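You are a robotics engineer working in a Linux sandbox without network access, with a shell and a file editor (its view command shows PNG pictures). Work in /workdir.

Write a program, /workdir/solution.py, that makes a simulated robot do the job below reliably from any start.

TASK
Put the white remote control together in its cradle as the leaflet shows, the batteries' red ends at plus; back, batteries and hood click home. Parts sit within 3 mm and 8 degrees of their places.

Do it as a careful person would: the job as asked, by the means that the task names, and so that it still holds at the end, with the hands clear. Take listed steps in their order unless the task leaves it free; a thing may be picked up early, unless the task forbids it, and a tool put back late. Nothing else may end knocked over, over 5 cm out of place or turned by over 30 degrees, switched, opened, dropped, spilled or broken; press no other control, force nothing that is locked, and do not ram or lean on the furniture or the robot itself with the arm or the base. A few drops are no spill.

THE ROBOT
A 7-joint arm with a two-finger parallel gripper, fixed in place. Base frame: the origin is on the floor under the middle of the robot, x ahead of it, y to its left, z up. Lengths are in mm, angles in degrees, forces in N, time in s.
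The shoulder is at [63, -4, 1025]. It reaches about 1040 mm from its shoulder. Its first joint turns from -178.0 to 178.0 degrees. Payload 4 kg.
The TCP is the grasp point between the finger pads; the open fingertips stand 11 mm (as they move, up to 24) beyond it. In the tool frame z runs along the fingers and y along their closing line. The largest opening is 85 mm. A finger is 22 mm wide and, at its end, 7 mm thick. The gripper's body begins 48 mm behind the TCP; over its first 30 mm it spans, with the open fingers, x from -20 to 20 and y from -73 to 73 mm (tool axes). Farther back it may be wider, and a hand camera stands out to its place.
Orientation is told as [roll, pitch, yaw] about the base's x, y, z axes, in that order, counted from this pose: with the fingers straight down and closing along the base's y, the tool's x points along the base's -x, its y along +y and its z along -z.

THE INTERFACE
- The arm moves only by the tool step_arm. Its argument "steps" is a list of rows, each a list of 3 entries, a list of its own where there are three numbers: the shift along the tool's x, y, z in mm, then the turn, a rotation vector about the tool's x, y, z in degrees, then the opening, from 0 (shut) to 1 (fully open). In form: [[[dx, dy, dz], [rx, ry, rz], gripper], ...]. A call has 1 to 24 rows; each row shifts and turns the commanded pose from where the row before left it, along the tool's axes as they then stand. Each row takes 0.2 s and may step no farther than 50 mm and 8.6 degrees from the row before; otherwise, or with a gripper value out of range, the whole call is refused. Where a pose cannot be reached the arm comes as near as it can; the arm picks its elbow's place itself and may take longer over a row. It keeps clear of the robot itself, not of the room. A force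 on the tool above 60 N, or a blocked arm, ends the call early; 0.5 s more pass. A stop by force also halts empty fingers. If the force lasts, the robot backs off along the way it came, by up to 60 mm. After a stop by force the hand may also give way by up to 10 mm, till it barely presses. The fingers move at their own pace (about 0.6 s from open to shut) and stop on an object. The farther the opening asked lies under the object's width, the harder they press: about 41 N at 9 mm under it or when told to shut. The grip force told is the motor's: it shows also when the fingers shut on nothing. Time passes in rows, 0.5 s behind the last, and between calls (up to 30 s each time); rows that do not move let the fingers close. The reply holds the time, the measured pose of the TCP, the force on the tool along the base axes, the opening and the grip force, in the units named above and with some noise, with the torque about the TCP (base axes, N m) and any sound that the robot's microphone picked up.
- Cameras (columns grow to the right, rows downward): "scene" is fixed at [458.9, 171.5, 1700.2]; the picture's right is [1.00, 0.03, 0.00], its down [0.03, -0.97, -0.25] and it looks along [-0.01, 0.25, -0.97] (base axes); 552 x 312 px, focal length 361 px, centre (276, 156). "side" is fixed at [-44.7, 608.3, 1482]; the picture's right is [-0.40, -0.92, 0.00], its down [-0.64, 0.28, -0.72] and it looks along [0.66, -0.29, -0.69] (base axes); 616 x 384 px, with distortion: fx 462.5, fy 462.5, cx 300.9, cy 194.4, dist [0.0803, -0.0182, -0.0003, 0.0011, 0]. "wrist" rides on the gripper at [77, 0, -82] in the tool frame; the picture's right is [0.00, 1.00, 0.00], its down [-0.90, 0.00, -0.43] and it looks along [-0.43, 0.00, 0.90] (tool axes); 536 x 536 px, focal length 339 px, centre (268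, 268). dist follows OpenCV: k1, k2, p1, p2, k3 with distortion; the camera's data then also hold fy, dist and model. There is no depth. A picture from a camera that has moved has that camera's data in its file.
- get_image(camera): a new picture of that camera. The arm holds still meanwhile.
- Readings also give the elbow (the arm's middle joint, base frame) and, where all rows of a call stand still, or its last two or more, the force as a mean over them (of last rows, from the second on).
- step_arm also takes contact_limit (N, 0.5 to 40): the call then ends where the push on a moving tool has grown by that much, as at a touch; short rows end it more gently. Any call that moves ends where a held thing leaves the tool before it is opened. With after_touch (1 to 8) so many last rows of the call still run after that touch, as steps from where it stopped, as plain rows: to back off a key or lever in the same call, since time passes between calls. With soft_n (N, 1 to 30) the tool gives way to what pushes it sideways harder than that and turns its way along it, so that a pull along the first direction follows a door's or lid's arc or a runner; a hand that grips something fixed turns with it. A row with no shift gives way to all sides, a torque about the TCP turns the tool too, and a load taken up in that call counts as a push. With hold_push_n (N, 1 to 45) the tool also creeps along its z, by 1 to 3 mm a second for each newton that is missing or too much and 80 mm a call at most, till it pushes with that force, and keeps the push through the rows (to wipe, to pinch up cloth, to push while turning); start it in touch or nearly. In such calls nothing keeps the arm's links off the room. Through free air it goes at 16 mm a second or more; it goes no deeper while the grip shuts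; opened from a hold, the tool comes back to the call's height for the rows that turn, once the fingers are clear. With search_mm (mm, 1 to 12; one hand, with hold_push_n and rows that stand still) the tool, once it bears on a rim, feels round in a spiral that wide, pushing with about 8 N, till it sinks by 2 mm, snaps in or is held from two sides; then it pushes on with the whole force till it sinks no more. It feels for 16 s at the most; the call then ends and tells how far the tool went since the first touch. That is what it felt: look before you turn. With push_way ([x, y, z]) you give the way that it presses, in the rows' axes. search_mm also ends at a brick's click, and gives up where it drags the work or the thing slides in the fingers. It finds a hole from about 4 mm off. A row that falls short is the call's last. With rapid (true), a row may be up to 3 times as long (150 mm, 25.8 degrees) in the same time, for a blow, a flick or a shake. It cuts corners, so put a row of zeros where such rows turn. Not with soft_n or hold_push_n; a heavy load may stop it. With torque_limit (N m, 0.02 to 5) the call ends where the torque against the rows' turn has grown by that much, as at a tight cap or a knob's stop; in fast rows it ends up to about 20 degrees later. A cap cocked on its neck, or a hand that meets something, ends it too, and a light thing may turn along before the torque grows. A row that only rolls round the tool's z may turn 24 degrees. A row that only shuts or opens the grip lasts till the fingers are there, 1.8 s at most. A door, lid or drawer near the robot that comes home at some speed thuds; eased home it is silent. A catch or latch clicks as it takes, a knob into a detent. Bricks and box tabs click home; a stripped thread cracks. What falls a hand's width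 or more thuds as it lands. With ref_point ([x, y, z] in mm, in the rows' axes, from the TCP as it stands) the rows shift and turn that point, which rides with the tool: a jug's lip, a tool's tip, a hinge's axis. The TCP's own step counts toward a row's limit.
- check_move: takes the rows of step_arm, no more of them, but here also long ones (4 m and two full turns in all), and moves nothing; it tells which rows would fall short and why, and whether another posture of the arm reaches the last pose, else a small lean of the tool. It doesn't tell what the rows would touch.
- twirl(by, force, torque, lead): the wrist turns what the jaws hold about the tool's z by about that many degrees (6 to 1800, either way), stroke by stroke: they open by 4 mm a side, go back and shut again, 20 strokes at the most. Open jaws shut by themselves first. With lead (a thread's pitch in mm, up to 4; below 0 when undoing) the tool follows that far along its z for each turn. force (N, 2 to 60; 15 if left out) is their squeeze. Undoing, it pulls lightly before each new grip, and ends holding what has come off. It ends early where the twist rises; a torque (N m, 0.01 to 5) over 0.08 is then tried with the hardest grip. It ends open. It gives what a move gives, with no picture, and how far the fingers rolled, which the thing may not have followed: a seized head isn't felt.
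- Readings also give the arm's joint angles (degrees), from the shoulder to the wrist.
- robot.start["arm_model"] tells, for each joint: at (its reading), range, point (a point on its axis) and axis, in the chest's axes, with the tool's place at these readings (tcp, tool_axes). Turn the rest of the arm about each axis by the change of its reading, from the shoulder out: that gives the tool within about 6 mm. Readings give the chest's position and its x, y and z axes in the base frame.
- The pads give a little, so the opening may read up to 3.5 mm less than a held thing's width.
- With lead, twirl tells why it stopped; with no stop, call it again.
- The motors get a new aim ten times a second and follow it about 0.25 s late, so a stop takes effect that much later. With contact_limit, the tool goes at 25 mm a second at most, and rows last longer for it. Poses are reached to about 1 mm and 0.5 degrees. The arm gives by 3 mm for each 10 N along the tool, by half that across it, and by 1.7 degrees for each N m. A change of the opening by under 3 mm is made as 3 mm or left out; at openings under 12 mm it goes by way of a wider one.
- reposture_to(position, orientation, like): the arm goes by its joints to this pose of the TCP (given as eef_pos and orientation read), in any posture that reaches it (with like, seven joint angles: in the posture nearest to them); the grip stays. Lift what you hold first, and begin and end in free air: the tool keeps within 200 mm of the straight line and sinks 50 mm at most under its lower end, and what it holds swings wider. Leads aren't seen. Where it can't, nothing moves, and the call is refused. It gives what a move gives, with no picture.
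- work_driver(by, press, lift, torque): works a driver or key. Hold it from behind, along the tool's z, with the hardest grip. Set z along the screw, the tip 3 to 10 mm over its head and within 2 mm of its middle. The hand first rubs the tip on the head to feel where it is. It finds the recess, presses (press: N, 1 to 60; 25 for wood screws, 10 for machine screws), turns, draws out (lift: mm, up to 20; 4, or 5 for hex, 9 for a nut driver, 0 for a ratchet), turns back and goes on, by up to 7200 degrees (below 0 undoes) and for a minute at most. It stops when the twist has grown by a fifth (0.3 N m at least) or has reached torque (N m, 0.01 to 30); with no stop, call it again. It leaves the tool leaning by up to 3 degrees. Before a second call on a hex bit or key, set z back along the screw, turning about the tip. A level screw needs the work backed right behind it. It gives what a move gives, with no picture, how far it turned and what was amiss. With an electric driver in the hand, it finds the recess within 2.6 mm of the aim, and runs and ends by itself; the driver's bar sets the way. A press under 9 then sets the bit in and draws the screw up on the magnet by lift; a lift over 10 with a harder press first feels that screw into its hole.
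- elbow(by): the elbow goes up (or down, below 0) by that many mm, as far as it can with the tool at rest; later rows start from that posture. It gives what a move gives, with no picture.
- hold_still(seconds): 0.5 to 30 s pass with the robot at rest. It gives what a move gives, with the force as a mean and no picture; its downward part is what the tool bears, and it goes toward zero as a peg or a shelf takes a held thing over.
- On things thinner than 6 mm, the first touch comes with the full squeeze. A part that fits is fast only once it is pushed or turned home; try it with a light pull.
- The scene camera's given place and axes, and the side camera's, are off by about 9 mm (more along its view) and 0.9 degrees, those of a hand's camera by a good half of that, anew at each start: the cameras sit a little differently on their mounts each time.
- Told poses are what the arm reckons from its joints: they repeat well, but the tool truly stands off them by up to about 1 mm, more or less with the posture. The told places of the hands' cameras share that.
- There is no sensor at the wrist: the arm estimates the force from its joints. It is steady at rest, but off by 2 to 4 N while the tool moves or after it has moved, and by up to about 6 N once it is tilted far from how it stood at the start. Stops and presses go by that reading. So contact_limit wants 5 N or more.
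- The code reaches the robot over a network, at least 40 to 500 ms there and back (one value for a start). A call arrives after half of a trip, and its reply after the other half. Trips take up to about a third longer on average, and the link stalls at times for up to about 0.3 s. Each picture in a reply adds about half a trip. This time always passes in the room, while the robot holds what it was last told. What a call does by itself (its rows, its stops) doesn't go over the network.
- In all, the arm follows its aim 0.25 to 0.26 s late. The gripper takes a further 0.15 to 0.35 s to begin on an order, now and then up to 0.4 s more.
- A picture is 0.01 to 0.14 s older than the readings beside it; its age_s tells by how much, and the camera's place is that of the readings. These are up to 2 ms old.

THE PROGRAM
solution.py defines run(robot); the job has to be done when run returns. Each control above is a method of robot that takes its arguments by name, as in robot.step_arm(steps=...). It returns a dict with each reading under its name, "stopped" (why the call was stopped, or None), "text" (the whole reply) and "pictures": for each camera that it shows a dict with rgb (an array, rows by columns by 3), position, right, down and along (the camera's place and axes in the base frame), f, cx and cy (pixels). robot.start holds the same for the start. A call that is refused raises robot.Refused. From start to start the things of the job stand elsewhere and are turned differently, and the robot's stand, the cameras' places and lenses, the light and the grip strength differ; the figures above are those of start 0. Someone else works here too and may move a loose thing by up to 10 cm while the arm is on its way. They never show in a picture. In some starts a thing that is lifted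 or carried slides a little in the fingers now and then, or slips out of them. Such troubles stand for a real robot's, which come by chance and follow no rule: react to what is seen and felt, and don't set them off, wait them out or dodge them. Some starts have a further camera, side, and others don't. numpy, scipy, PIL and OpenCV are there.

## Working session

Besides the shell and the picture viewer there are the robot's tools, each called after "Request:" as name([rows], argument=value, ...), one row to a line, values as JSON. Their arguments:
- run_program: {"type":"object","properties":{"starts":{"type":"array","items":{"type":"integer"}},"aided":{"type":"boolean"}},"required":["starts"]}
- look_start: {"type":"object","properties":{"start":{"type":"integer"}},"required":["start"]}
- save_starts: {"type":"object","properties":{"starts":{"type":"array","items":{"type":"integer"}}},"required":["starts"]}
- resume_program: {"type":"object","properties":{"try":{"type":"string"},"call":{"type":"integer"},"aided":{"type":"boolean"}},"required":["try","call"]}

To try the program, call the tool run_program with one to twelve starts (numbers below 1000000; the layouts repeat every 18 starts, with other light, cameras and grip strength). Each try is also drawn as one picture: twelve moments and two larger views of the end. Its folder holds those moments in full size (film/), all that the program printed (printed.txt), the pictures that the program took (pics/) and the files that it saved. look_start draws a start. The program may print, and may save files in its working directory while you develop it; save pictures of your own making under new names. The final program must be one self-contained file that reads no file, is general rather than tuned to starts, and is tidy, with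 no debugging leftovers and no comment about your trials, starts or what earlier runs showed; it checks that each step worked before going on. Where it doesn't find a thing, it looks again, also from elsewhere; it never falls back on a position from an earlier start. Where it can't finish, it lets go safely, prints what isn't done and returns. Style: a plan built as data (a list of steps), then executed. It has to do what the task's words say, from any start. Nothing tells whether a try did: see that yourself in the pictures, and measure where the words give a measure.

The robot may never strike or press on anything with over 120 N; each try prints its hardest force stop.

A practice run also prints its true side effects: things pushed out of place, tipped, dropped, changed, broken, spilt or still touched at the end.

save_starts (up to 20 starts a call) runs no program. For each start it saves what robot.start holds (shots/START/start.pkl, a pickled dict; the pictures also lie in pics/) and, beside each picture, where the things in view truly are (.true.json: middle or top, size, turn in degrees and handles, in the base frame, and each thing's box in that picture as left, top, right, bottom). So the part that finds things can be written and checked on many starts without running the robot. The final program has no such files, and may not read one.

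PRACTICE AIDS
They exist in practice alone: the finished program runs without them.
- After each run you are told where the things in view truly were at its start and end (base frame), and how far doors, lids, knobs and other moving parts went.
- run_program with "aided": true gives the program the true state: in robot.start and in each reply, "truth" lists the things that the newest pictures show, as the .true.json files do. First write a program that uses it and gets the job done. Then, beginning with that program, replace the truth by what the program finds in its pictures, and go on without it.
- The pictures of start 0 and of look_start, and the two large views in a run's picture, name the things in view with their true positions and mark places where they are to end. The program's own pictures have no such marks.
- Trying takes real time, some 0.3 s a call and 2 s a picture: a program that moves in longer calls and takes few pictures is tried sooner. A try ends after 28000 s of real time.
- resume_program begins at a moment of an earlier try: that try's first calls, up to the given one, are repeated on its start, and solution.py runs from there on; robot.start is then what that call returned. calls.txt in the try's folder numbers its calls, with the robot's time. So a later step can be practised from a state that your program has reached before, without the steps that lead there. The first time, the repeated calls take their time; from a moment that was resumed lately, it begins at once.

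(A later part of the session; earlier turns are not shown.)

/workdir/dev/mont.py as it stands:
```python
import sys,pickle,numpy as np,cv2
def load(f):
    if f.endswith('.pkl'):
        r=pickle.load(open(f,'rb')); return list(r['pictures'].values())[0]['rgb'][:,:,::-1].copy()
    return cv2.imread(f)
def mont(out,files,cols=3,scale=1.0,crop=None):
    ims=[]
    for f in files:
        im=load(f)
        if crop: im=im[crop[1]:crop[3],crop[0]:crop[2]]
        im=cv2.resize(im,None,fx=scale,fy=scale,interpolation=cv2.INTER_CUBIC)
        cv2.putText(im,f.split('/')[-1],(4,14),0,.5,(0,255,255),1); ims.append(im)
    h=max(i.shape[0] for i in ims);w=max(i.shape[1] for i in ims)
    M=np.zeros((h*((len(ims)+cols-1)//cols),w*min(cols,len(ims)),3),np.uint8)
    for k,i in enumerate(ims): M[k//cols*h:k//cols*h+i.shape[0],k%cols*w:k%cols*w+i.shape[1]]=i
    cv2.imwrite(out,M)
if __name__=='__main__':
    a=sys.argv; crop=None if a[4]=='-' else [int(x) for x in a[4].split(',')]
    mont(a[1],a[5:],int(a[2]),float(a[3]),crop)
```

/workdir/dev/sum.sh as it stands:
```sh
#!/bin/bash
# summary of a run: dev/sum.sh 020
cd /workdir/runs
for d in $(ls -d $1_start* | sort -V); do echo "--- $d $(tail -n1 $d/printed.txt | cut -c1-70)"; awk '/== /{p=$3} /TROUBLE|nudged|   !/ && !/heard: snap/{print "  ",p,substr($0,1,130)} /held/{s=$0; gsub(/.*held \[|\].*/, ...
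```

Request:
run_program(starts=[1001,1002,1003,1004,1005,1006,1007,1008,1009,1010,1011,1012], aided=true)

```text
start 1001: the program ran to its end; ended at 553 s after 503 calls; force stops 0; side effects: none; picture: runs/021_start1001/film.png
truly, at the start (base frame, mm): round blue rocker middle [191.0, 601.0, 785.0], turned -45.0 degrees; black key mat middle [251.0, 541.0, 785.0], turned -45.0 degrees; green circuit board middle [286.0, 661.0, 789.0], turned -45.0 degrees; red window middle [516.0, 431.0, 788.0], turned -45.0 degrees; back shell middle [431.0, 368.0, 787.0], turned -45.0 degrees; yellow battery middle [544.0, 368.0, 785.0], turned -45.0 degrees; yellow battery middle [580.0, 403.0, 785.0], turned -45.0 degrees; white battery hood middle [318.0, 474.0, 784.0], turned -45.0 degrees; thick cradle board middle [382.0, 495.0, 766.0], turned -45.0 degrees; front shell middle [414.0, 527.0, 791.0], turned -45.0 degrees
truly, at the end (base frame, mm): round blue rocker middle [409.0, 530.0, 787.0], turned -45.0 degrees; black key mat middle [446.0, 493.0, 787.0], turned -45.0 degrees; green circuit board middle [431.0, 509.0, 794.0], turned -45.0 degrees; red window middle [471.0, 468.0, 794.0], turned -45.0 degrees; back shell middle [413.0, 527.0, 798.0], turned -45.0 degrees; yellow battery middle [368.0, 563.0, 798.0], turned -44.0 degrees; yellow battery middle [377.0, 572.0, 798.0], turned -46.0 degrees; white battery hood middle [371.0, 569.0, 801.0], turned -45.0 degrees; front shell middle [413.0, 527.0, 791.0], turned -45.0 degrees; thick cradle board middle [382.0, 495.0, 766.0], turned -45.0 degrees; remote leaflet middle [545.0, 693.0, 873.0], turned -45.0 degrees; blue bottle cap middle [691.0, 816.0, 898.0], turned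 -135.0 degrees; frosted bottle middle [691.0, 816.0, 821.0], turned -135.0 degrees
truly, parts that move: wipe pack lid turns from 0 (shut) to 150 (open) degrees: -0 at the start, -0 to -0 on the way, -0 at the end
circuit board: the fingers did not close on it; looking again
The remote control is put together.

start 1002: the program ran to its end; ended at 590 s after 461 calls; force stops 0; side effects: none; picture: runs/021_start1002/film.png
truly, at the start (base frame, mm): round blue rocker middle [262.0, 460.0, 785.0], turned -45.0 degrees; black key mat middle [322.0, 400.0, 785.0], turned -45.0 degrees; green circuit board middle [357.0, 520.0, 789.0], turned -45.0 degrees; red window middle [587.0, 290.0, 788.0], turned -45.0 degrees; back shell middle [502.0, 226.0, 787.0], turned -45.0 degrees; yellow battery middle [615.0, 226.0, 785.0], turned -45.0 degrees; yellow battery middle [650.0, 262.0, 785.0], turned -45.0 degrees; white battery hood middle [389.0, 332.0, 784.0], turned -45.0 degrees
truly, at the end (base frame, mm): round blue rocker middle [479.0, 389.0, 787.0], turned -45.0 degrees; black key mat middle [517.0, 353.0, 787.0], turned -45.0 degrees; green circuit board middle [501.0, 368.0, 794.0], turned -45.0 degrees; red window middle [542.0, 327.0, 794.0], turned -45.0 degrees; back shell middle [484.0, 385.0, 798.0], turned -45.0 degrees; yellow battery middle [448.0, 431.0, 798.0], turned -45.0 degrees; yellow battery middle [438.0, 421.0, 798.0], turned -45.0 degrees; white battery hood middle [441.0, 428.0, 801.0], turned -45.0 degrees; front shell middle [484.0, 385.0, 791.0], turned -45.0 degrees; thick cradle board middle [453.0, 354.0, 766.0], turned -45.0 degrees; remote leaflet middle [650.0, 514.0, 873.0], turned -47.0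 degrees; blue bottle cap middle [761.0, 675.0, 898.0], turned -135.0 degrees; frosted bottle middle [761.0, 675.0, 821.0], turned -135.0 degrees
truly, parts that move: wipe pack lid turns from 0 (shut) to 150 (open) degrees: -0 at the start, -0 to -0 on the way, -0 at the end
The remote control is put together.

start 1003: the program crashed; ended at 251 s after 173 calls; force stops 0; side effects: none; picture: runs/021_start1003/film.png
truly, at the start (base frame, mm): round blue rocker middle [191.0, 672.0, 785.0], turned -45.0 degrees; black key mat middle [251.0, 612.0, 785.0], turned -45.0 degrees; green circuit board middle [286.0, 732.0, 789.0], turned -45.0 degrees; red window middle [516.0, 502.0, 788.0], turned -45.0 degrees; back shell middle [431.0, 438.0, 787.0], turned -45.0 degrees; yellow battery middle [544.0, 438.0, 785.0], turned -45.0 degrees; yellow battery middle [580.0, 474.0, 785.0], turned -45.0 degrees; white battery hood middle [318.0, 544.0, 784.0], turned -45.0 degrees; thick cradle board middle [382.0, 566.0, 766.0], turned -45.0 degrees; front shell middle [414.0, 598.0, 791.0], turned -45.0 degrees
truly, at the end (base frame, mm): round blue rocker middle [410.0, 601.0, 787.0], turned -44.0 degrees; black key mat middle [446.0, 565.0, 787.0], turned -45.0 degrees; green circuit board middle [286.0, 732.0, 789.0], turned -45.0 degrees; red window middle [516.0, 502.0, 788.0], turned -45.0 degrees; back shell middle [431.0, 438.0, 787.0], turned -45.0 degrees; yellow battery middle [544.0, 438.0, 785.0], turned -45.0 degrees; yellow battery middle [580.0, 474.0, 785.0], turned -45.0 degrees; white battery hood middle [318.0, 544.0, 784.0], turned -45.0 degrees; front shell middle [414.0, 598.0, 791.0], turned -45.0 degrees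; thick cradle board middle [382.0, 566.0, 766.0], turned -45.0 degrees; remote leaflet middle [575.0, 750.0, 873.0], turned -49.0 degrees; wipe pack lid middle [339.0, 1068.0, 790.0], turned to -0.0 degrees (shut 0.0, open 150.0); wet wipe pack middle [339.0, 1067.0, 766.0], turned 157.0 degrees
truly, parts that move: wipe pack lid turns from 0 (shut) to 150 (open) degrees: -0 at the start, -0 to -0 on the way, -0 at the end
circuit board: the arm did not get there: out of reach; looking again
Stopped: the arm did not get there: out of reach. Not done: circuit board, window, back, battery, battery, hood
Traceback (most recent call last):
  File "solution.py", line 1005, in run
    try: _run(_Spy(robot))
         ~~~~^^^^^^^^^^^^^
  File "solution.py", line 970, in run
    job.withdraw()
    ~~~~~~~~~~~~^^
  File "solution.py", line 955, in withdraw
    arm.move(raised(arm.aim, 40), stride=15)
    ~~~~~~~~^^^^^^^^^^^^^^^^^^^^^^^^^^^^^^^^
  File "solution.py", line 430, in move
    raise Trouble("the arm did not get there: " + (self.stopped or "out of reach"))
<run_path>.Trouble: the arm did not get there: out of reach

start 1004: the program ran to its end; ended at 517 s after 471 calls; force stops 0; side effects: none; picture: runs/021_start1004/film.png
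truly, at the start (base frame, mm): round blue rocker middle [297.0, 566.0, 785.0], turned -45.0 degrees; black key mat middle [357.0, 506.0, 785.0], turned -45.0 degrees; green circuit board middle [392.0, 626.0, 789.0], turned -45.0 degrees; red window middle [622.0, 396.0, 788.0], turned -45.0 degrees; back shell middle [537.0, 332.0, 787.0], turned -45.0 degrees; yellow battery middle [650.0, 332.0, 785.0], turned -45.0 degrees; yellow battery middle [686.0, 368.0, 785.0], turned -45.0 degrees; white battery hood middle [424.0, 438.0, 784.0], turned -45.0 degrees
truly, at the end (base frame, mm): round blue rocker middle [515.0, 495.0, 787.0], turned -44.0 degrees; black key mat middle [552.0, 458.0, 787.0], turned -45.0 degrees; green circuit board middle [537.0, 473.0, 794.0], turned -45.0 degrees; red window middle [577.0, 433.0, 794.0], turned -45.0 degrees; back shell middle [519.0, 492.0, 798.0], turned -45.0 degrees; yellow battery middle [483.0, 537.0, 798.0], turned -45.0 degrees; yellow battery middle [474.0, 527.0, 798.0], turned -45.0 degrees; white battery hood middle [476.0, 534.0, 801.0], turned -45.0 degrees; front shell middle [519.0, 492.0, 791.0], turned -45.0 degrees; thick cradle board middle [488.0, 460.0, 766.0], turned -45.0 degrees; remote leaflet middle [687.0, 639.0, 873.0], turned -44.0 degrees; blue bottle cap middle [797.0, 781.0, 898.0], turned -135.0 degrees; frosted bottle middle [797.0, 781.0, 821.0], turned -135.0 degrees
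truly, parts that move: wipe pack lid turns from 0 (shut) to 150 (open) degrees: -0 at the start, -0 to -0 on the way, -0 at the end
The remote control is put together.

start 1005: the program ran to its end; ended at 626 s after 490 calls; force stops 0; side effects: none; picture: runs/021_start1005/film.png
truly, at the start (base frame, mm): round blue rocker middle [155.0, 566.0, 785.0], turned -45.0 degrees; black key mat middle [216.0, 506.0, 785.0], turned -45.0 degrees; green circuit board middle [251.0, 626.0, 789.0], turned -45.0 degrees; red window middle [481.0, 396.0, 788.0], turned -45.0 degrees; back shell middle [396.0, 332.0, 787.0], turned -45.0 degrees; yellow battery middle [509.0, 332.0, 785.0], turned -45.0 degrees; yellow battery middle [544.0, 368.0, 785.0], turned -45.0 degrees; white battery hood middle [283.0, 438.0, 784.0], turned -45.0 degrees; thick cradle board middle [346.0, 460.0, 766.0], turned -45.0 degrees
truly, at the end (base frame, mm): round blue rocker middle [374.0, 495.0, 787.0], turned -45.0 degrees; black key mat middle [411.0, 458.0, 787.0], turned -44.0 degrees; green circuit board middle [396.0, 474.0, 794.0], turned -45.0 degrees; red window middle [436.0, 433.0, 794.0], turned -45.0 degrees; back shell middle [378.0, 491.0, 798.0], turned -45.0 degrees; yellow battery middle [332.0, 527.0, 798.0], turned -44.0 degrees; yellow battery middle [342.0, 537.0, 798.0], turned -45.0 degrees; white battery hood middle [335.0, 534.0, 801.0], turned -45.0 degrees; front shell middle [378.0, 491.0, 791.0], turned -45.0 degrees; thick cradle board middle [346.0, 460.0, 766.0], turned -45.0 degrees; remote leaflet middle [519.0, 646.0, 873.0], turned -46.0 degrees; blue bottle cap middle [655.0, 781.0, 898.0], turned -135.0 degrees
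truly, parts that move: wipe pack lid turns from 0 (shut) to 150 (open) degrees: -0 at the start, -0 to -0 on the way, -0 at the end
circuit board: the fingers did not close on it; looking again
The remote control is put together.

start 1006: the program ran to its end; ended at 552 s after 470 calls; force stops 0; side effects: none; picture: runs/021_start1006/film.png
truly, at the start (base frame, mm): round blue rocker middle [262.0, 601.0, 785.0], turned -45.0 degrees; black key mat middle [322.0, 541.0, 785.0], turned -45.0 degrees; green circuit board middle [357.0, 661.0, 789.0], turned -45.0 degrees; red window middle [587.0, 431.0, 788.0], turned -45.0 degrees; back shell middle [502.0, 368.0, 787.0], turned -45.0 degrees; yellow battery middle [615.0, 368.0, 785.0], turned -45.0 degrees; yellow battery middle [650.0, 403.0, 785.0], turned -45.0 degrees; white battery hood middle [389.0, 474.0, 784.0], turned -45.0 degrees; thick cradle board middle [452.0, 495.0, 766.0], turned -45.0 degrees; front shell middle [484.0, 527.0, 791.0], turned -45.0 degrees
truly, at the end (base frame, mm): round blue rocker middle [480.0, 530.0, 787.0], turned -45.0 degrees; black key mat middle [517.0, 494.0, 787.0], turned -45.0 degrees; green circuit board middle [502.0, 508.0, 794.0], turned -45.0 degrees; red window middle [542.0, 469.0, 794.0], turned -45.0 degrees; back shell middle [484.0, 527.0, 798.0], turned -45.0 degrees; yellow battery middle [448.0, 572.0, 798.0], turned -45.0 degrees; yellow battery middle [438.0, 563.0, 798.0], turned -46.0 degrees; white battery hood middle [441.0, 569.0, 801.0], turned -45.0 degrees; front shell middle [484.0, 527.0, 791.0], turned -45.0 degrees; thick cradle board middle [452.0, 495.0, 766.0], turned -45.0 degrees; remote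 leaflet middle [624.0, 693.0, 873.0], turned -47.0 degrees; blue bottle cap middle [761.0, 817.0, 898.0], turned -135.0 degrees
truly, parts that move: wipe pack lid turns from 0 (shut) to 150 (open) degrees: -0 at the start, -0 to -0 on the way, -0 at the end
The remote control is put together.

start 1007: the program ran to its end; ended at 551 s after 472 calls; force stops 0; side effects: none; picture: runs/021_start1007/film.png
truly, at the start (base frame, mm): round blue rocker middle [120.0, 530.0, 785.0], turned -45.0 degrees; black key mat middle [180.0, 470.0, 785.0], turned -45.0 degrees; green circuit board middle [216.0, 590.0, 789.0], turned -45.0 degrees; red window middle [445.0, 361.0, 788.0], turned -45.0 degrees; back shell middle [361.0, 297.0, 787.0], turned -45.0 degrees; yellow battery middle [474.0, 297.0, 785.0], turned -45.0 degrees; yellow battery middle [509.0, 332.0, 785.0], turned -45.0 degrees; white battery hood middle [247.0, 403.0, 784.0], turned -45.0 degrees; front shell middle [343.0, 456.0, 791.0], turned -45.0 degrees; thick cradle board middle [311.0, 424.0, 766.0], turned -45.0 degrees; remote leaflet middle [496.0, 611.0, 873.0], turned -48.0 degrees
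truly, at the end (base frame, mm): round blue rocker middle [337.0, 461.0, 789.0], turned -92.0 degrees; black key mat middle [369.0, 427.0, 794.0], turned -36.0 degrees; green circuit board middle [216.0, 590.0, 789.0], turned -45.0 degrees; red window middle [445.0, 361.0, 788.0], turned -45.0 degrees; back shell middle [361.0, 297.0, 787.0], turned -45.0 degrees; yellow battery middle [474.0, 297.0, 785.0], turned -45.0 degrees; yellow battery middle [509.0, 332.0, 785.0], turned -45.0 degrees; white battery hood middle [247.0, 403.0, 784.0], turned -45.0 degrees; front shell middle [343.0, 456.0, 791.0], turned -45.0 degrees; thick cradle board middle [311.0, 424.0, 766.0], turned -45.0 degrees; remote leaflet middle [496.0, 611.0, 873.0], turned -48.0 degrees; blue bottle cap middle [620.0, 746.0, 898.0], turned -135.0 degrees; frosted bottle middle [620.0, 746.0, 821.0], turned -135.0 degrees
truly, parts that move: wipe pack lid turns from 0 (shut) to 150 (open) degrees: -0 at the start, -0 to -0 on the way, -0 at the end
key mat: the part slipped out of the fingers; looking again
key mat: the part slipped out of the fingers; looking again
key mat: the fingers did not close on it; looking again
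key mat: the fingers did not close on it; looking again
key mat: the fingers did not close on it; looking again
key mat: the part slipped out of the fingers; looking again
key mat: the fingers did not close on it; looking again
key mat: the fingers did not close on it; looking again
key mat: the fingers did not close on it; looking again
key mat: the fingers did not close on it; looking again
Stopped: it does not sit in its place. Not done: key mat, circuit board, window, back, battery, battery, hood

start 1008: the program ran to its end; ended at 564 s after 483 calls; force stops 0; side effects: none; picture: runs/021_start1008/film.png
truly, at the start (base frame, mm): round blue rocker middle [332.0, 530.0, 785.0], turned -45.0 degrees; black key mat middle [392.0, 470.0, 785.0], turned -45.0 degrees; green circuit board middle [428.0, 591.0, 789.0], turned -45.0 degrees; red window middle [658.0, 361.0, 788.0], turned -45.0 degrees; back shell middle [573.0, 297.0, 787.0], turned -45.0 degrees; yellow battery middle [686.0, 297.0, 785.0], turned -45.0 degrees; yellow battery middle [721.0, 332.0, 785.0], turned -45.0 degrees; white battery hood middle [460.0, 403.0, 784.0], turned -45.0 degrees
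truly, at the end (base frame, mm): round blue rocker middle [551.0, 460.0, 787.0], turned -45.0 degrees; black key mat middle [588.0, 423.0, 787.0], turned -46.0 degrees; green circuit board middle [573.0, 438.0, 794.0], turned -46.0 degrees; red window middle [613.0, 398.0, 794.0], turned -45.0 degrees; back shell middle [555.0, 457.0, 798.0], turned -45.0 degrees; yellow battery middle [510.0, 493.0, 798.0], turned -45.0 degrees; yellow battery middle [519.0, 502.0, 798.0], turned -45.0 degrees; white battery hood middle [512.0, 499.0, 801.0], turned -45.0 degrees; front shell middle [555.0, 457.0, 791.0], turned -45.0 degrees; thick cradle board middle [523.0, 424.0, 766.0], turned -45.0 degrees; remote leaflet middle [701.0, 623.0, 873.0], turned -43.0 degrees
truly, parts that move: wipe pack lid turns from 0 (shut) to 150 (open) degrees: -0 at the start, -0 to -0 on the way, -0 at the end
The remote control is put together.

start 1009: the program ran to its end; ended at 692 s after 515 calls; force stops 0; side effects: none; picture: runs/021_start1009/film.png
truly, at the start (base frame, mm): round blue rocker middle [226.0, 495.0, 785.0], turned -45.0 degrees; black key mat middle [286.0, 435.0, 785.0], turned -45.0 degrees; green circuit board middle [322.0, 555.0, 789.0], turned -45.0 degrees; red window middle [551.0, 325.0, 788.0], turned -45.0 degrees; back shell middle [467.0, 262.0, 787.0], turned -45.0 degrees; yellow battery middle [580.0, 262.0, 785.0], turned -45.0 degrees; yellow battery middle [615.0, 297.0, 785.0], turned -45.0 degrees; white battery hood middle [353.0, 368.0, 784.0], turned -45.0 degrees
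truly, at the end (base frame, mm): round blue rocker middle [445.0, 425.0, 787.0], turned -54.0 degrees; black key mat middle [481.0, 388.0, 787.0], turned -45.0 degrees; green circuit board middle [466.0, 403.0, 794.0], turned -45.0 degrees; red window middle [507.0, 363.0, 794.0], turned -45.0 degrees; back shell middle [448.0, 421.0, 798.0], turned -45.0 degrees; yellow battery middle [413.0, 466.0, 798.0], turned -45.0 degrees; yellow battery middle [403.0, 457.0, 798.0], turned -45.0 degrees; white battery hood middle [406.0, 463.0, 801.0], turned -45.0 degrees; front shell middle [448.0, 421.0, 791.0], turned -45.0 degrees; thick cradle board middle [417.0, 389.0, 766.0], turned -45.0 degrees; remote leaflet middle [587.0, 566.0, 873.0], turned -44.0 degrees; blue bottle cap middle [726.0, 711.0, 898.0], turned -135.0 degrees; frosted bottle middle [726.0, 711.0, 821.0], turned -135.0 degrees; steel cup middle [815.0, 626.0, 766.0], turned -122.0 degrees
truly, parts that move: wipe pack lid turns from 0 (shut) to 150 (open) degrees: -0 at the start, -0 to -0 on the way, -0 at the end
rocker: the part slipped out of the fingers; looking again
back: the part slipped out of the fingers; looking again
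The remote control is put together.

start 1010: the program ran to its end; ended at 526 s after 459 calls; force stops 0; side effects: none; picture: runs/021_start1010/film.png
truly, at the start (base frame, mm): round blue rocker middle [226.0, 424.0, 785.0], turned -45.0 degrees; black key mat middle [286.0, 364.0, 785.0], turned -45.0 degrees; green circuit board middle [322.0, 484.0, 789.0], turned -45.0 degrees; red window middle [551.0, 255.0, 788.0], turned -45.0 degrees; back shell middle [467.0, 191.0, 787.0], turned -45.0 degrees; yellow battery middle [580.0, 191.0, 785.0], turned -45.0 degrees; yellow battery middle [615.0, 226.0, 785.0], turned -45.0 degrees; white battery hood middle [353.0, 297.0, 784.0], turned -45.0 degrees; front shell middle [449.0, 350.0, 791.0], turned -45.0 degrees; thick cradle board middle [417.0, 318.0, 766.0], turned -45.0 degrees; remote leaflet middle [617.0, 496.0, 873.0], turned -46.0 degrees
truly, at the end (base frame, mm): round blue rocker middle [445.0, 353.0, 787.0], turned -45.0 degrees; black key mat middle [481.0, 317.0, 787.0], turned -45.0 degrees; green circuit board middle [467.0, 332.0, 794.0], turned -45.0 degrees; red window middle [507.0, 292.0, 794.0], turned -45.0 degrees; back shell middle [448.0, 350.0, 798.0], turned -45.0 degrees; yellow battery middle [413.0, 396.0, 798.0], turned -45.0 degrees; yellow battery middle [403.0, 386.0, 798.0], turned -45.0 degrees; white battery hood middle [406.0, 393.0, 801.0], turned -45.0 degrees; front shell middle [448.0, 350.0, 791.0], turned -45.0 degrees; thick cradle board middle [417.0, 318.0, 766.0], turned -45.0 degrees; remote leaflet middle [617.0, 496.0, 873.0], turned -46.0 degrees; blue bottle cap middle [726.0, 640.0, 898.0], turned -135.0 degrees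; frosted bottle middle [726.0, 640.0, 821.0], turned -135.0 degrees; steel cup middle [776.0, 568.0, 766.0], turned -134.0 degrees
truly, parts that move: wipe pack lid turns from 0 (shut) to 150 (open) degrees: -0 at the start, -0 to -0 on the way, -0 at the end
The remote control is put together.

start 1011: the program ran to its end; ended at 721 s after 485 calls; force stops 0; side effects: none; picture: runs/021_start1011/film.png
truly, at the start (base frame, mm): round blue rocker middle [226.0, 636.0, 785.0], turned -45.0 degrees; black key mat middle [286.0, 576.0, 785.0], turned -45.0 degrees; green circuit board middle [322.0, 697.0, 789.0], turned -45.0 degrees; red window middle [551.0, 467.0, 788.0], turned -45.0 degrees; back shell middle [467.0, 403.0, 787.0], turned -45.0 degrees; yellow battery middle [580.0, 403.0, 785.0], turned -45.0 degrees; yellow battery middle [615.0, 439.0, 785.0], turned -45.0 degrees; white battery hood middle [353.0, 509.0, 784.0], turned -45.0 degrees; thick cradle board middle [417.0, 530.0, 766.0], turned -45.0 degrees
truly, at the end (base frame, mm): round blue rocker middle [445.0, 565.0, 787.0], turned -45.0 degrees; black key mat middle [482.0, 529.0, 787.0], turned -45.0 degrees; green circuit board middle [467.0, 544.0, 794.0], turned -45.0 degrees; red window middle [507.0, 504.0, 794.0], turned -45.0 degrees; back shell middle [448.0, 562.0, 798.0], turned -45.0 degrees; yellow battery middle [413.0, 608.0, 798.0], turned -45.0 degrees; yellow battery middle [403.0, 598.0, 798.0], turned -45.0 degrees; white battery hood middle [406.0, 605.0, 801.0], turned -45.0 degrees; front shell middle [448.0, 562.0, 791.0], turned -45.0 degrees; thick cradle board middle [417.0, 530.0, 766.0], turned -45.0 degrees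; remote leaflet middle [585.0, 718.0, 873.0], turned -46.0 degrees; blue bottle cap middle [726.0, 852.0, 898.0], turned -135.0 degrees
truly, parts that move: wipe pack lid turns from 0 (shut) to 150 (open) degrees: -0 at the start, -0 to -0 on the way, -0 at the end
The remote control is put together.

start 1012: the program ran to its end; ended at 503 s after 456 calls; force stops 0; side effects: none; picture: runs/021_start1012/film.png
truly, at the start (base frame, mm): round blue rocker middle [191.0, 460.0, 785.0], turned -45.0 degrees; black key mat middle [251.0, 400.0, 785.0], turned -45.0 degrees; green circuit board middle [286.0, 520.0, 789.0], turned -45.0 degrees; red window middle [516.0, 290.0, 788.0], turned -45.0 degrees; back shell middle [431.0, 226.0, 787.0], turned -45.0 degrees; yellow battery middle [544.0, 226.0, 785.0], turned -45.0 degrees; yellow battery middle [580.0, 262.0, 785.0], turned -45.0 degrees; white battery hood middle [318.0, 332.0, 784.0], turned -45.0 degrees; front shell middle [414.0, 385.0, 791.0], turned -45.0 degrees; thick cradle board middle [382.0, 354.0, 766.0], turned -45.0 degrees; remote leaflet middle [584.0, 543.0, 873.0], turned -46.0 degrees
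truly, at the end (base frame, mm): round blue rocker middle [409.0, 389.0, 787.0], turned -45.0 degrees; black key mat middle [446.0, 353.0, 787.0], turned -45.0 degrees; green circuit board middle [431.0, 368.0, 794.0], turned -45.0 degrees; red window middle [471.0, 327.0, 794.0], turned -45.0 degrees; back shell middle [413.0, 385.0, 798.0], turned -45.0 degrees; yellow battery middle [368.0, 421.0, 798.0], turned -45.0 degrees; yellow battery middle [377.0, 431.0, 798.0], turned -45.0 degrees; white battery hood middle [370.0, 428.0, 801.0], turned -45.0 degrees; front shell middle [413.0, 385.0, 791.0], turned -45.0 degrees; thick cradle board middle [382.0, 354.0, 766.0], turned -45.0 degrees; remote leaflet middle [584.0, 543.0, 873.0], turned -46.0 degrees; blue bottle cap middle [691.0, 675.0, 898.0], turned -135.0 degrees
truly, parts that move: wipe pack lid turns from 0 (shut) to 150 (open) degrees: -0 at the start, -0 to -0 on the way, -0 at the end
The remote control is put together.
```

```bash
cd /workdir && dev/sum.sh 021 | cut -c1-140; echo; sed -n '/== circuit/,$p' runs/021_start1003/log.txt | cut -c1-200 | head -30
```

```text
--- 021_start1001 The remote control is put together.
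   circuit [174|191] TROUBLE the fingers did not close on it
--- 021_start1002 The remote control is put together.
--- 021_start1003 <run_path>.Trouble: the arm did not get there: out of reach
   rocker [83|122] held [ 1.22  0.05 -0.73 -0.    1.08  0.01] q0.65 q0.13 q0.85
   circuit [169|243]    ! out of reach, approached as far as the arm can: row 3 (row 3: joint 4 at its end (1 is at the shoulder); short [0.
   circuit [169|243] TROUBLE the arm did not get there: out of reach
   circuit [171|247]    ! out of reach, approached as far as the arm can: row 3 (row 3: joint 4 at its end (1 is at the shoulder); short [0.
   circuit [173|250]    ! out of reach, approached as far as the arm can: row 2 (row 2: joint 4 at its end (1 is at the shoulder); short [1.
--- 021_start1004 The remote control is put together.
--- 021_start1005 The remote control is put together.
   circuit [162|207] TROUBLE the fingers did not close on it
--- 021_start1006 The remote control is put together.
   hood [440|519] held [-0.97  0.16 -1.58 -0.01  0.11  0.04] q0.64 q0.97 q0.53
--- 021_start1007 Stopped: it does not sit in its place. Not done: key mat, circuit boar
   key [97|116]    ! stopped in row 11: the held thing left the tool; the commanded pose is now the measured one [0.6, 1.0, 0.0]
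   key [97|116] TROUBLE the part slipped out of the fingers
   key [125|150]    ! stopped in row 1: the held thing left the tool; the commanded pose is now the measured one [0.1, -0.3, 1.6]
   key [125|150] TROUBLE the part slipped out of the fingers
   key [156|189] TROUBLE the fingers did not close on it
   key [185|222] TROUBLE the fingers did not close on it
   key [247|292] TROUBLE the fingers did not close on it
   key [278|327] TROUBLE the part slipped out of the fingers
   key [323|381] TROUBLE the fingers did not close on it
   key [373|437] TROUBLE the fingers did not close on it
   key [407|478] TROUBLE the fingers did not close on it
   key [468|547] TROUBLE the fingers did not close on it
--- 021_start1008 The remote control is put together.
--- 021_start1009 The remote control is put together.
   rocker [60|85]    ! stopped in row 12: the held thing left the tool; the commanded pose is now the measured one [-0.5, -1.2, 0.3]
   rocker [60|85] TROUBLE the part slipped out of the fingers
   rocker [80|111] held [-0.08  0.26 -0.14  0.   -2.21  0.01] q0.81 q0.81 q0.84
   circuit [190|254] held [ 0.05  0.27 -1.42 -0.49 -2.41  0.02] q0.98 q0.54 q0.47
   back [285|384]    ! stopped in row 9: the held thing left the tool; the commanded pose is now the measured one [-1.2, -3.1, 0.2]
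   back [285|384] TROUBLE the part slipped out of the fingers
--- 021_start1010 The remote control is put together.
--- 021_start1011 The remote control is put together.
--- 021_start1012 The remote control is put together.

[157|224] == circuit board
[160|229] follow [0.18 0.01 0.03 0.01] 1.00
[163|233] cand 0.68@[-187.    5.    7.   -0.] 0.50@[-183.    5.   17. -179.] 0.41@[-223.    4.   17.    0.]
[169|243]    ! out of reach, approached as far as the arm can: row 3 (row 3: joint 4 at its end (1 is at the shoulder); short [0.2, -0.4, 0.3]
[169|243] TROUBLE the arm did not get there: out of reach
[171|247]    ! out of reach, approached as far as the arm can: row 3 (row 3: joint 4 at its end (1 is at the shoulder); short [0.8, -0.5, 1.0]
[173|250]    ! out of reach, approached as far as the arm can: row 2 (row 2: joint 4 at its end (1 is at the shoulder); short [1.6, -0.1, -1.4]
[173|250] cpu 3.33
```

```bash
cd /workdir && sed -n '/== key/,$p' runs/021_start1007/log.txt | cut -c1-135 | head -60; echo; sed -n '/== circuit/,/TROUBLE/p' runs/021_start1001/log.txt | cut -c1-135;  sed -n '/== circuit/,/TROUBLE/p' runs/021_start1005/log.txt | cut -c1-135; echo; sed -n '/== rocker/,/== key/p;/== back/,/== batt/p' runs/021_start1009/log.txt | grep -E 'T round|T back|^\[[0-9|]*\] +[a-z!A-Z]+[a-z! ]' | grep -vE 'T (black|green|red|yel|whi|fro|thi)' | cut -c1-135
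```

```text
[73|89] == key mat
[76|91] follow [ 0.15 -0.02  0.04  0.04] 1.00
[79|94] cand 0.84@[-125. -105.   14.    0.] 0.51@[-126. -106.   12. -180.] 0.37@[-140. -106.   10.  180.]
[88|104] seen [-124.76 -105.4    14.58    0.03    0.17    0.04] q1.00 q1.00 s1.00
[93|110] grip [-0.08  0.16 -0.05  0.07  0.23 -0.24] 38.90
[96|112]       T black key mat [-125.3 -105.6   33.1] yaw 0.10 tilt 0 [29.1 36.1]
[96|112] held [ 0.04 -0.16  0.01 -0.06 -0.26  0.17] q1.00 q0.03 q1.00
[97|116]    ! stopped in row 11: the held thing left the tool; the commanded pose is now the measured one [0.6, 1.0, 0.0]
[97|116] TROUBLE the part slipped out of the fingers
[102|122]       T black key mat [40.7  1.5 19.1] yaw 2.10 tilt 5 [13.1 25.1]
[102|122] cand 0.76@[41. -0. 26.  1.] 0.46@[ 42.  -0.  25. 179.] 0.42@[  29.    0.   19. -177.]
[108|129] seen [41.55  0.77 22.35  2.45  4.6   0.02] q1.00 q1.00 s0.80
[119|143] grip [ 0.12  0.07  2.75 -0.05 -0.1  -0.12] 38.40
[125|150]    ! stopped in row 1: the held thing left the tool; the commanded pose is now the measured one [0.1, -0.3, 1.6]
[125|150] TROUBLE the part slipped out of the fingers
[130|157]       T round blue rocker [-14.5  -0.   17.1] yaw -26.90 tilt 0 [14.1 20.1]
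[130|157]       T black key mat [31.5  0.7 21.1] yaw 3.10 tilt 13 [10.1 31.1]
[130|157] cand 0.82@[32. -0. 26.  2.] 0.48@[  32.   -0.   26. -178.] 0.44@[  19.    0.   23. -180.]
[136|164] seen [32.36  0.18 23.77  2.61 12.5  -2.52] q1.00 q1.00 s0.80
[146|176] grip [ 0.34  4.03  2.21  0.19 -0.    0.48] 36.00
[149|180] grip [0.15 4.01 1.45 0.09 0.   0.6 ] 36.00
[155|187] grip [-0.08  3.86  1.8  -0.    0.1   0.62] 36.00
[156|189] TROUBLE the fingers did not close on it
[161|195]       T round blue rocker [-10.2  -2.9  16.1] yaw -33.90 tilt 18 [ 6.1 26.1]
[161|195] cand 0.68@[35.  2. 12. -8.] 0.45@[ 34.   1.  25. 173.] 0.36@[ 21.   3.  21. 172.]
[170|205] seen [33.46 -0.17 23.99 -4.59 10.63  5.75] q0.32 q1.00 s0.74
[185|222] grip [-0.6  -5.37  0.07  0.19 -0.01 -0.88] 36.40
[185|222] TROUBLE the fingers did not close on it
[190|229]       T round blue rocker [-10.2  -1.5  16.1] yaw -43.90 tilt 16 [ 7.1 25.1]
[190|229]       T black key mat [33.6 -2.8 20.1] yaw 8.10 tilt 10 [10.1 29.1]
[190|229] cand 0.79@[34. -3. 24.  8.] 0.48@[  35.   -3.   24. -172.] 0.37@[  21.   -4.   18. -173.]
[196|236] seen [34.43 -2.57 22.55  8.07  7.86 -5.75] q1.00 q1.00 s0.82
[214|256] grip [0.29 4.76 4.12 0.04 0.04 1.15] 37.20
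[230|273] grip [ 0.39  5.21  3.87 -0.26  0.07  1.09] 37.20
[246|290] grip [ 0.65  4.78  3.56  0.12 -0.17  1.53] 37.20
[247|292] TROUBLE the fingers did not close on it
[252|299]       T round blue rocker [-9.5 -2.2 16.1] yaw -45.90 tilt 14 [ 7.1 24.1]
[252|299]       T black key mat [36.5  0.  21.1] yaw 6.10 tilt 8 [13.1 29.1]
[252|299] cand 0.76@[37. -1. 26.  3.] 0.45@[  37.   -1.   26. -177.] 0.43@[  24.   -2.   26. -177.]
[258|306] seen [37.21 -0.5  23.87  5.87  4.74  6.05] q1.00 q1.00 s0.79
[275|325] grip [-0.17 -4.48  0.49 -0.03 -0.34 -0.75] 38.40
[278|327]       T round blue rocker [-8.8 -1.5 22.1] yaw -45.90 tilt 23 [11.1 32.1]
[278|327]       T black key mat [37.9 -1.4 27.1] yaw 4.10 tilt 17 [16.1 38.1]
[278|327]       T front shell [ 0.4  0.7 23.1] yaw 0.10 tilt 14 [12.1 34.1]
[278|327] TROUBLE the part slipped out of the fingers
[283|334]       T round blue rocker [-8.8 -1.5 16.1] yaw -45.90 tilt 14 [ 7.1 24.1]
[283|334]       T black key mat [38.6 -3.5 20.1] yaw 7.10 tilt 4 [14.1 26.1]
[283|334]       T front shell [ 0.4 -0.7 17.1] yaw 0.10 tilt 0 [12.1 22.1]
[283|334] cand 0.72@[39. -3. 25.  6.] 0.42@[  39.   -4.   22. -175.] 0.41@[53. -3. 26.  4.]
[289|342] seen [38.87 -3.44 23.17  6.99  3.55 -2.29] q1.00 q1.00 s0.80
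[306|361] grip [0.15 0.76 2.85 0.22 0.15 0.18] 35.50
[317|373] grip [-0.22  0.73  2.93  0.01  0.05 -0.01] 34.80
[322|379] grip [-0.27  0.18  2.6   0.11  0.05  0.09] 35.20
[323|381] TROUBLE the fingers did not close on it
[328|387]       T round blue rocker [-9.5 -0.7 15.1] yaw -46.90 tilt 12 [ 8.1 23.1]
[328|387] cand 0.75@[38. -4. 25.  8.] 0.44@[  39.   -3.   24. -172.] 0.41@[53. -2. 25.  4.]
[334|394] seen [38.33 -2.83 22.85  8.26  3.84 -2.28] q1.00 q1.00 s0.78
[352|414] grip [-0.18  0.65  2.95  0.15  0.16  0.17] 35.50
[356|419] grip [-0.11  0.7   3.06 -0.06 -0.03  0.18] 35.20
[372|436] grip [-0.41  1.1   3.05  0.05  0.06  0.18] 35.50

[135|147] == circuit board
[138|151] follow [0.29 0.32 0.06 0.  ] 1.00
[141|154] cand 0.71@[-186.    5.   11.    1.] 0.51@[-184.    5.   14. -179.] 0.41@[-225.    5.   12.   -1.]
[150|165] seen [-184.74    4.84   13.76    0.07   -0.      0.04] q0.98 q0.99 s0.98
[156|172] grip [ 0.08  0.11  1.18 -0.07  0.4   0.06] 38.90
[163|180] grip [-0.62  0.39  1.03  0.03  0.3  -0.04] 38.90
[173|190] grip [-0.02  0.39  0.57  0.23  0.1  -0.06] 38.90
[174|191] TROUBLE the fingers did not close on it
[129|164] == circuit board
[132|169] follow [0.07 0.17 0.08 0.13] 1.00
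[135|172] cand 0.64@[-180.    4.   22.    0.] 0.49@[-181.    4.   22. -180.] 0.37@[-225.    5.   14.   -0.]
[141|180] seen [-185.03    4.48   14.09   -0.     -0.1     0.15] q0.97 q0.97 s0.99
[148|190] grip [ 0.12  0.08  0.47 -0.03 -0.1  -0.15] 38.90
[154|197] grip [-0.54  0.15  0.72  0.07  0.1   0.15] 38.90
[161|206] grip [-0.16 -0.06  0.45  0.07  0.1   0.25] 38.90
[162|207] TROUBLE the fingers did not close on it

[34|48]       T round blue rocker [-210.4 -105.4   10.4] yaw 0.10 tilt 0 [ 7.4 13.4]
[34|48]       T back shell [124.7 -99.5  12.4] yaw 0.10 tilt 0 [ 5.4 19.4]
[34|48] follow [0.03 0.75 0.05 0.09] 1.00
[37|52] cand 0.88@[-210. -105.   14.  -90.] 0.86@[-214. -107.    7.  -90.] 0.84@[-205. -104.   22.  -90.]
[45|63] seen [-210.14 -105.38   14.34  -90.      0.32   -0.19] q1.00 q1.00 s1.00
[56|79] grip [-0.26  0.11  0.44 -0.03 -0.02 -0.01] 31.80
[59|81]       T round blue rocker [-209.9 -105.2   31.4] yaw -0.00 tilt 0 [28.4 35.4]
[59|81] held [-0.07  0.09 -0.   -0.   -0.96  0.02] q0.95 q0.97 q0.97
[60|85]    ! stopped in row 12: the held thing left the tool; the commanded pose is now the measured one [-0.5, -1.2, 0.3]
[60|85] TROUBLE the part slipped out of the fingers
[65|91]       T round blue rocker [-23.9  -8.4  18.4] yaw -7.00 tilt 7 [12.4 23.4]
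[65|91] cand 0.87@[-23.  -8.  19. -90.] 0.53@[-28.  -8.   4. -90.] 0.50@[-20.  -7.   8. -90.]
[71|100] seen [-23.17  -8.29  21.71 -90.    -4.08  -0.91] q1.00 q1.00 s0.99
[77|109] grip [ 0.01  0.06  0.12  0.07 -0.02 -0.09] 31.50
[80|111]       T round blue rocker [-23.9  -8.4  31.4] yaw -7.00 tilt 7 [26.4 37.4]
[80|111] held [-0.08  0.26 -0.14  0.   -2.21  0.01] q0.81 q0.81 q0.84
[83|114]       T round blue rocker [-6.2 -0.6 31.4] yaw -7.00 tilt 1 [28.4 35.4]
[83|114] held [ 0.04 -0.06 -0.13  0.   -1.12  0.04] q0.81 q0.00 q0.68
[89|121]       T round blue rocker [-5.5  0.1 18.4] yaw -7.00 tilt 1 [14.4 21.4]
[89|121] held [ 0.49 -0.02 -0.39  0.   -0.57 -0.01] q0.68 q0.05 q0.13
[96|128] held [ 0.04  0.07 -0.34 -0.   -0.73 -0.03] q0.81 q0.11 q0.13
[100|132] held [ 0.16  0.02 -0.29 -0.   -0.53 -0.03] q0.76 q0.08 q0.11
[100|132] over [ 0.35 -0.03  5.12 -0.03 -0.64 -0.11]
[101|135] down True [ 0.14  0.47  1.12 -0.03 -0.64 -0.11]
[107|144]       T round blue rocker [-5.5  0.1 12.4] yaw -9.00 tilt 0 [ 9.4 15.4]
[110|149] seen [ -4.98   0.52  16.27 -90.     0.93  -0.93] q1.00 q1.00 s1.00
[259|347] follow [-0.37 -0.39  0.04 -0.07] 0.99
[262|350] cand 0.83@[ 125. -100.   21.    0.] 0.45@[125. -99.  22. 179.] 0.38@[ 138. -102.    9.  179.]
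[268|359] seen [ 125.01 -100.03   20.55    0.01    0.14    0.09] q1.00 q1.00 s0.83
[281|378] grip [-0.04 -0.19  0.15  0.04 -0.14  0.11] 47.90
[284|380]       T back shell [ 124.9 -101.2   38.4] yaw 0.10 tilt 0 [31.4 46.4]
[284|380] held [ 0.06  0.11 -0.4  -0.02 -0.05 -0.01] q0.95 q0.94 q0.66
[285|384]    ! stopped in row 9: the held thing left the tool; the commanded pose is now the measured one [-1.2, -3.1, 0.2]
[285|384] TROUBLE the part slipped out of the fingers
[290|391]       T back shell [ 9.6 -7.2 26.4] yaw 3.10 tilt 3 [18.4 35.4]
[290|391] cand 0.56@[11. -5. 30.  3.] 0.33@[  12.   -4.   32. -180.] 0.25@[   2.   -3.   32. -180.]
[296|399] seen [10.61 -6.72 34.6   2.75  0.41 -2.6 ] q1.00 q1.00 s0.40
[307|416] grip [-0.37 -0.03 -0.24  0.11  0.08  0.1 ] 47.90
[310|419]       T back shell [ 9.6 -7.2 39.4] yaw 3.10 tilt 3 [30.4 47.4]
[310|419] held [-0.24  0.07 -0.26 -0.03 -0.25 -0.13] q0.90 q0.90 q0.65
[313|421]       T back shell [-0.3 -0.2 39.4] yaw 0.10 tilt 0 [31.4 47.4]
[313|421] held [ 0.04  0.04  0.01 -0.01  0.02 -0.13] q0.93 q0.93 q0.67
[326|436]       T back shell [-0.3 -0.2 30.4] yaw 0.10 tilt 0 [23.4 37.4]
[326|436] held [ 0.    0.    0.02 -0.01 -0.   -0.07] q0.95 q0.95 q0.71
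[326|436] over [-0.12  0.37  6.72 -0.1  -0.01 -0.13]
[327|439] down True [-0.47  0.3   1.42 -0.1  -0.01 -0.13]
[336|448]    ! heard: snap [-4.5, -4.8, 26.9]
[338|450] snap True [ 0.42 -0.34  0.54 -0.1   0.09 -0.13]
[343|457]       T back shell [-0.3 -0.2 23.4] yaw 0.10 tilt 0 [16.4 31.4]
[346|461] seen [ 0.05  0.18 31.41 -0.05  0.19  0.21] q1.00 q1.00 s0.83
```

```bash
cd /workdir && cat dev/t.py | head -50; python3 dev/mont.py /tmp/a.png 2 1.5 - runs/021_start1010/p$(printf %03d $(grep -m1 cand runs/021_start1010/log.txt | sed 's/\[\([0-9]*\).*/\1/')).pkl runs/021_start1010/p$(printf %03d $(grep cand runs/021_start1010/log.txt | tail -1 | sed 's/\[\([0-9]*\).*/\1/')).pkl; python3 dev/mont.py /tmp/b.png 3 1 - runs/021_start1007/p108.pkl runs/021_start1009/p071.pkl runs/021_start1009/p296.pkl
```

```text
import sys,pickle,glob,time,os,json
sys.path.insert(0,'/workdir/dev')
from vis import grid
for f in sorted(glob.glob('/workdir/src/[a-d]_*.py')): exec(open(f).read())
np.set_printoptions(suppress=True,linewidth=200,precision=2)
MOUNT=np.array([[0,-.9033,-.429,77],[1,0,0,0],[0,-.429,.9033,-82],[0,0,0,1.]])
def hand_blockers(gap):
    inner,tip=gap/2-.3,tip_length(gap)
    boxes=[[(12.5,inner,inner+9,tip+1),(12.5,inner,inner+20,tip-40)],[(15,inner+6,inner+32,tip-40),(20,0,80,-58)]]
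    return [np.array([(sx*x,side*y,z) for x,*ys,z in box for y in ys for sx in(-1,1)]) for box in boxes for side in(-1,1)]
def load(f,corr=np.eye(4)):
    r=pickle.load(open(f,'rb')); d=r['pictures']['wrist']; gap=r['gap'] if 'gap' in r else r['last']['finger_gap']
    tool=camera_pose(d)@inv(MOUNT)
    p=Picture(d,corr,[apply(tool,b) for b in hand_blockers(gap)]); p.r=r; p.name=os.path.basename(f)[:-4]; p.tool=tool; p.raw=d['rgb']; return p
def draw(p,shape=None,pose=None,k=3,half=None,mask=False,txt=''):
    im=cv2.resize(np.ascontiguousarray(p.raw[:,:,::-1]),None,fx=k,fy=k,interpolation=cv2.INTER_CUBIC)
    if mask:
        c,_=cv2.findContours(cv2.resize(p.free,None,fx=k,fy=k,interpolation=0),cv2.RETR_LIST,1); cv2.drawContours(im,c,-1,(255,0,255),1)
    if shape is not None:
        L=inv(p.camera)@pose; al=[]
        for e in shape.edges:
            for q in p.project(L,e(inv(L)[:3,3])[1]): cv2.circle(im,tuple(np.int32((q+.5)*k)),1,(255,255,0),-1); al.append(q)
        m=match_edges(shape,p,L,2)
        for q in m.pixels: im[tuple(np.clip(np.int32((q+.5)*k)[::-1],0,im.shape[0]-1))]=(0,0,255)
        if half:
            c=np.int32((np.min(al,0)+np.max(al,0))/2*k); im=cv2.getRectSubPix(im,(2*half[0],2*half[1]),tuple(map(float,c)))
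    cv2.putText(im,p.name+txt,(3,13),0,.45,(0,255,255),1); return im
def calib(pics,shell,verbose=False,floor=None):
    poses=[]
    for p in pics:
        sc,T=search(SHELL,[p],shell@spread(span(21,3),span(21,3),span(8,8)),spread(0,0,0,0),(2,2,5,1),1)[0]
        T2,q=measure(SHELL,[p],T,(3,3,6,1.5,1,1)); poses.append(T2)
        if verbose: print('  ',p.name,round(sc,2),round(q,2),numbers(inv(shell)@T)[:4],numbers(inv(shell)@T2))
    values=np.zeros(12+len(SHELL.edges)+3*len(pics))
    ms=[match_edges(SHELL,p,inv(p.camera)@T,2) for p,T in zip(pics,poses)]
    n=numbers(poses[-1]); n[4:]=0; start=frame(*n)
    if floor is not None: start[2,3]=floor
    for it in range(2):
        values,miss=adjust(ms,start,(20,20,20 if floor is None else .15,2,.05,.05),(10,10,15,1,1,1),values)
    return start@frame(*values[:6]),frame(*values[6:12]),values,miss
```

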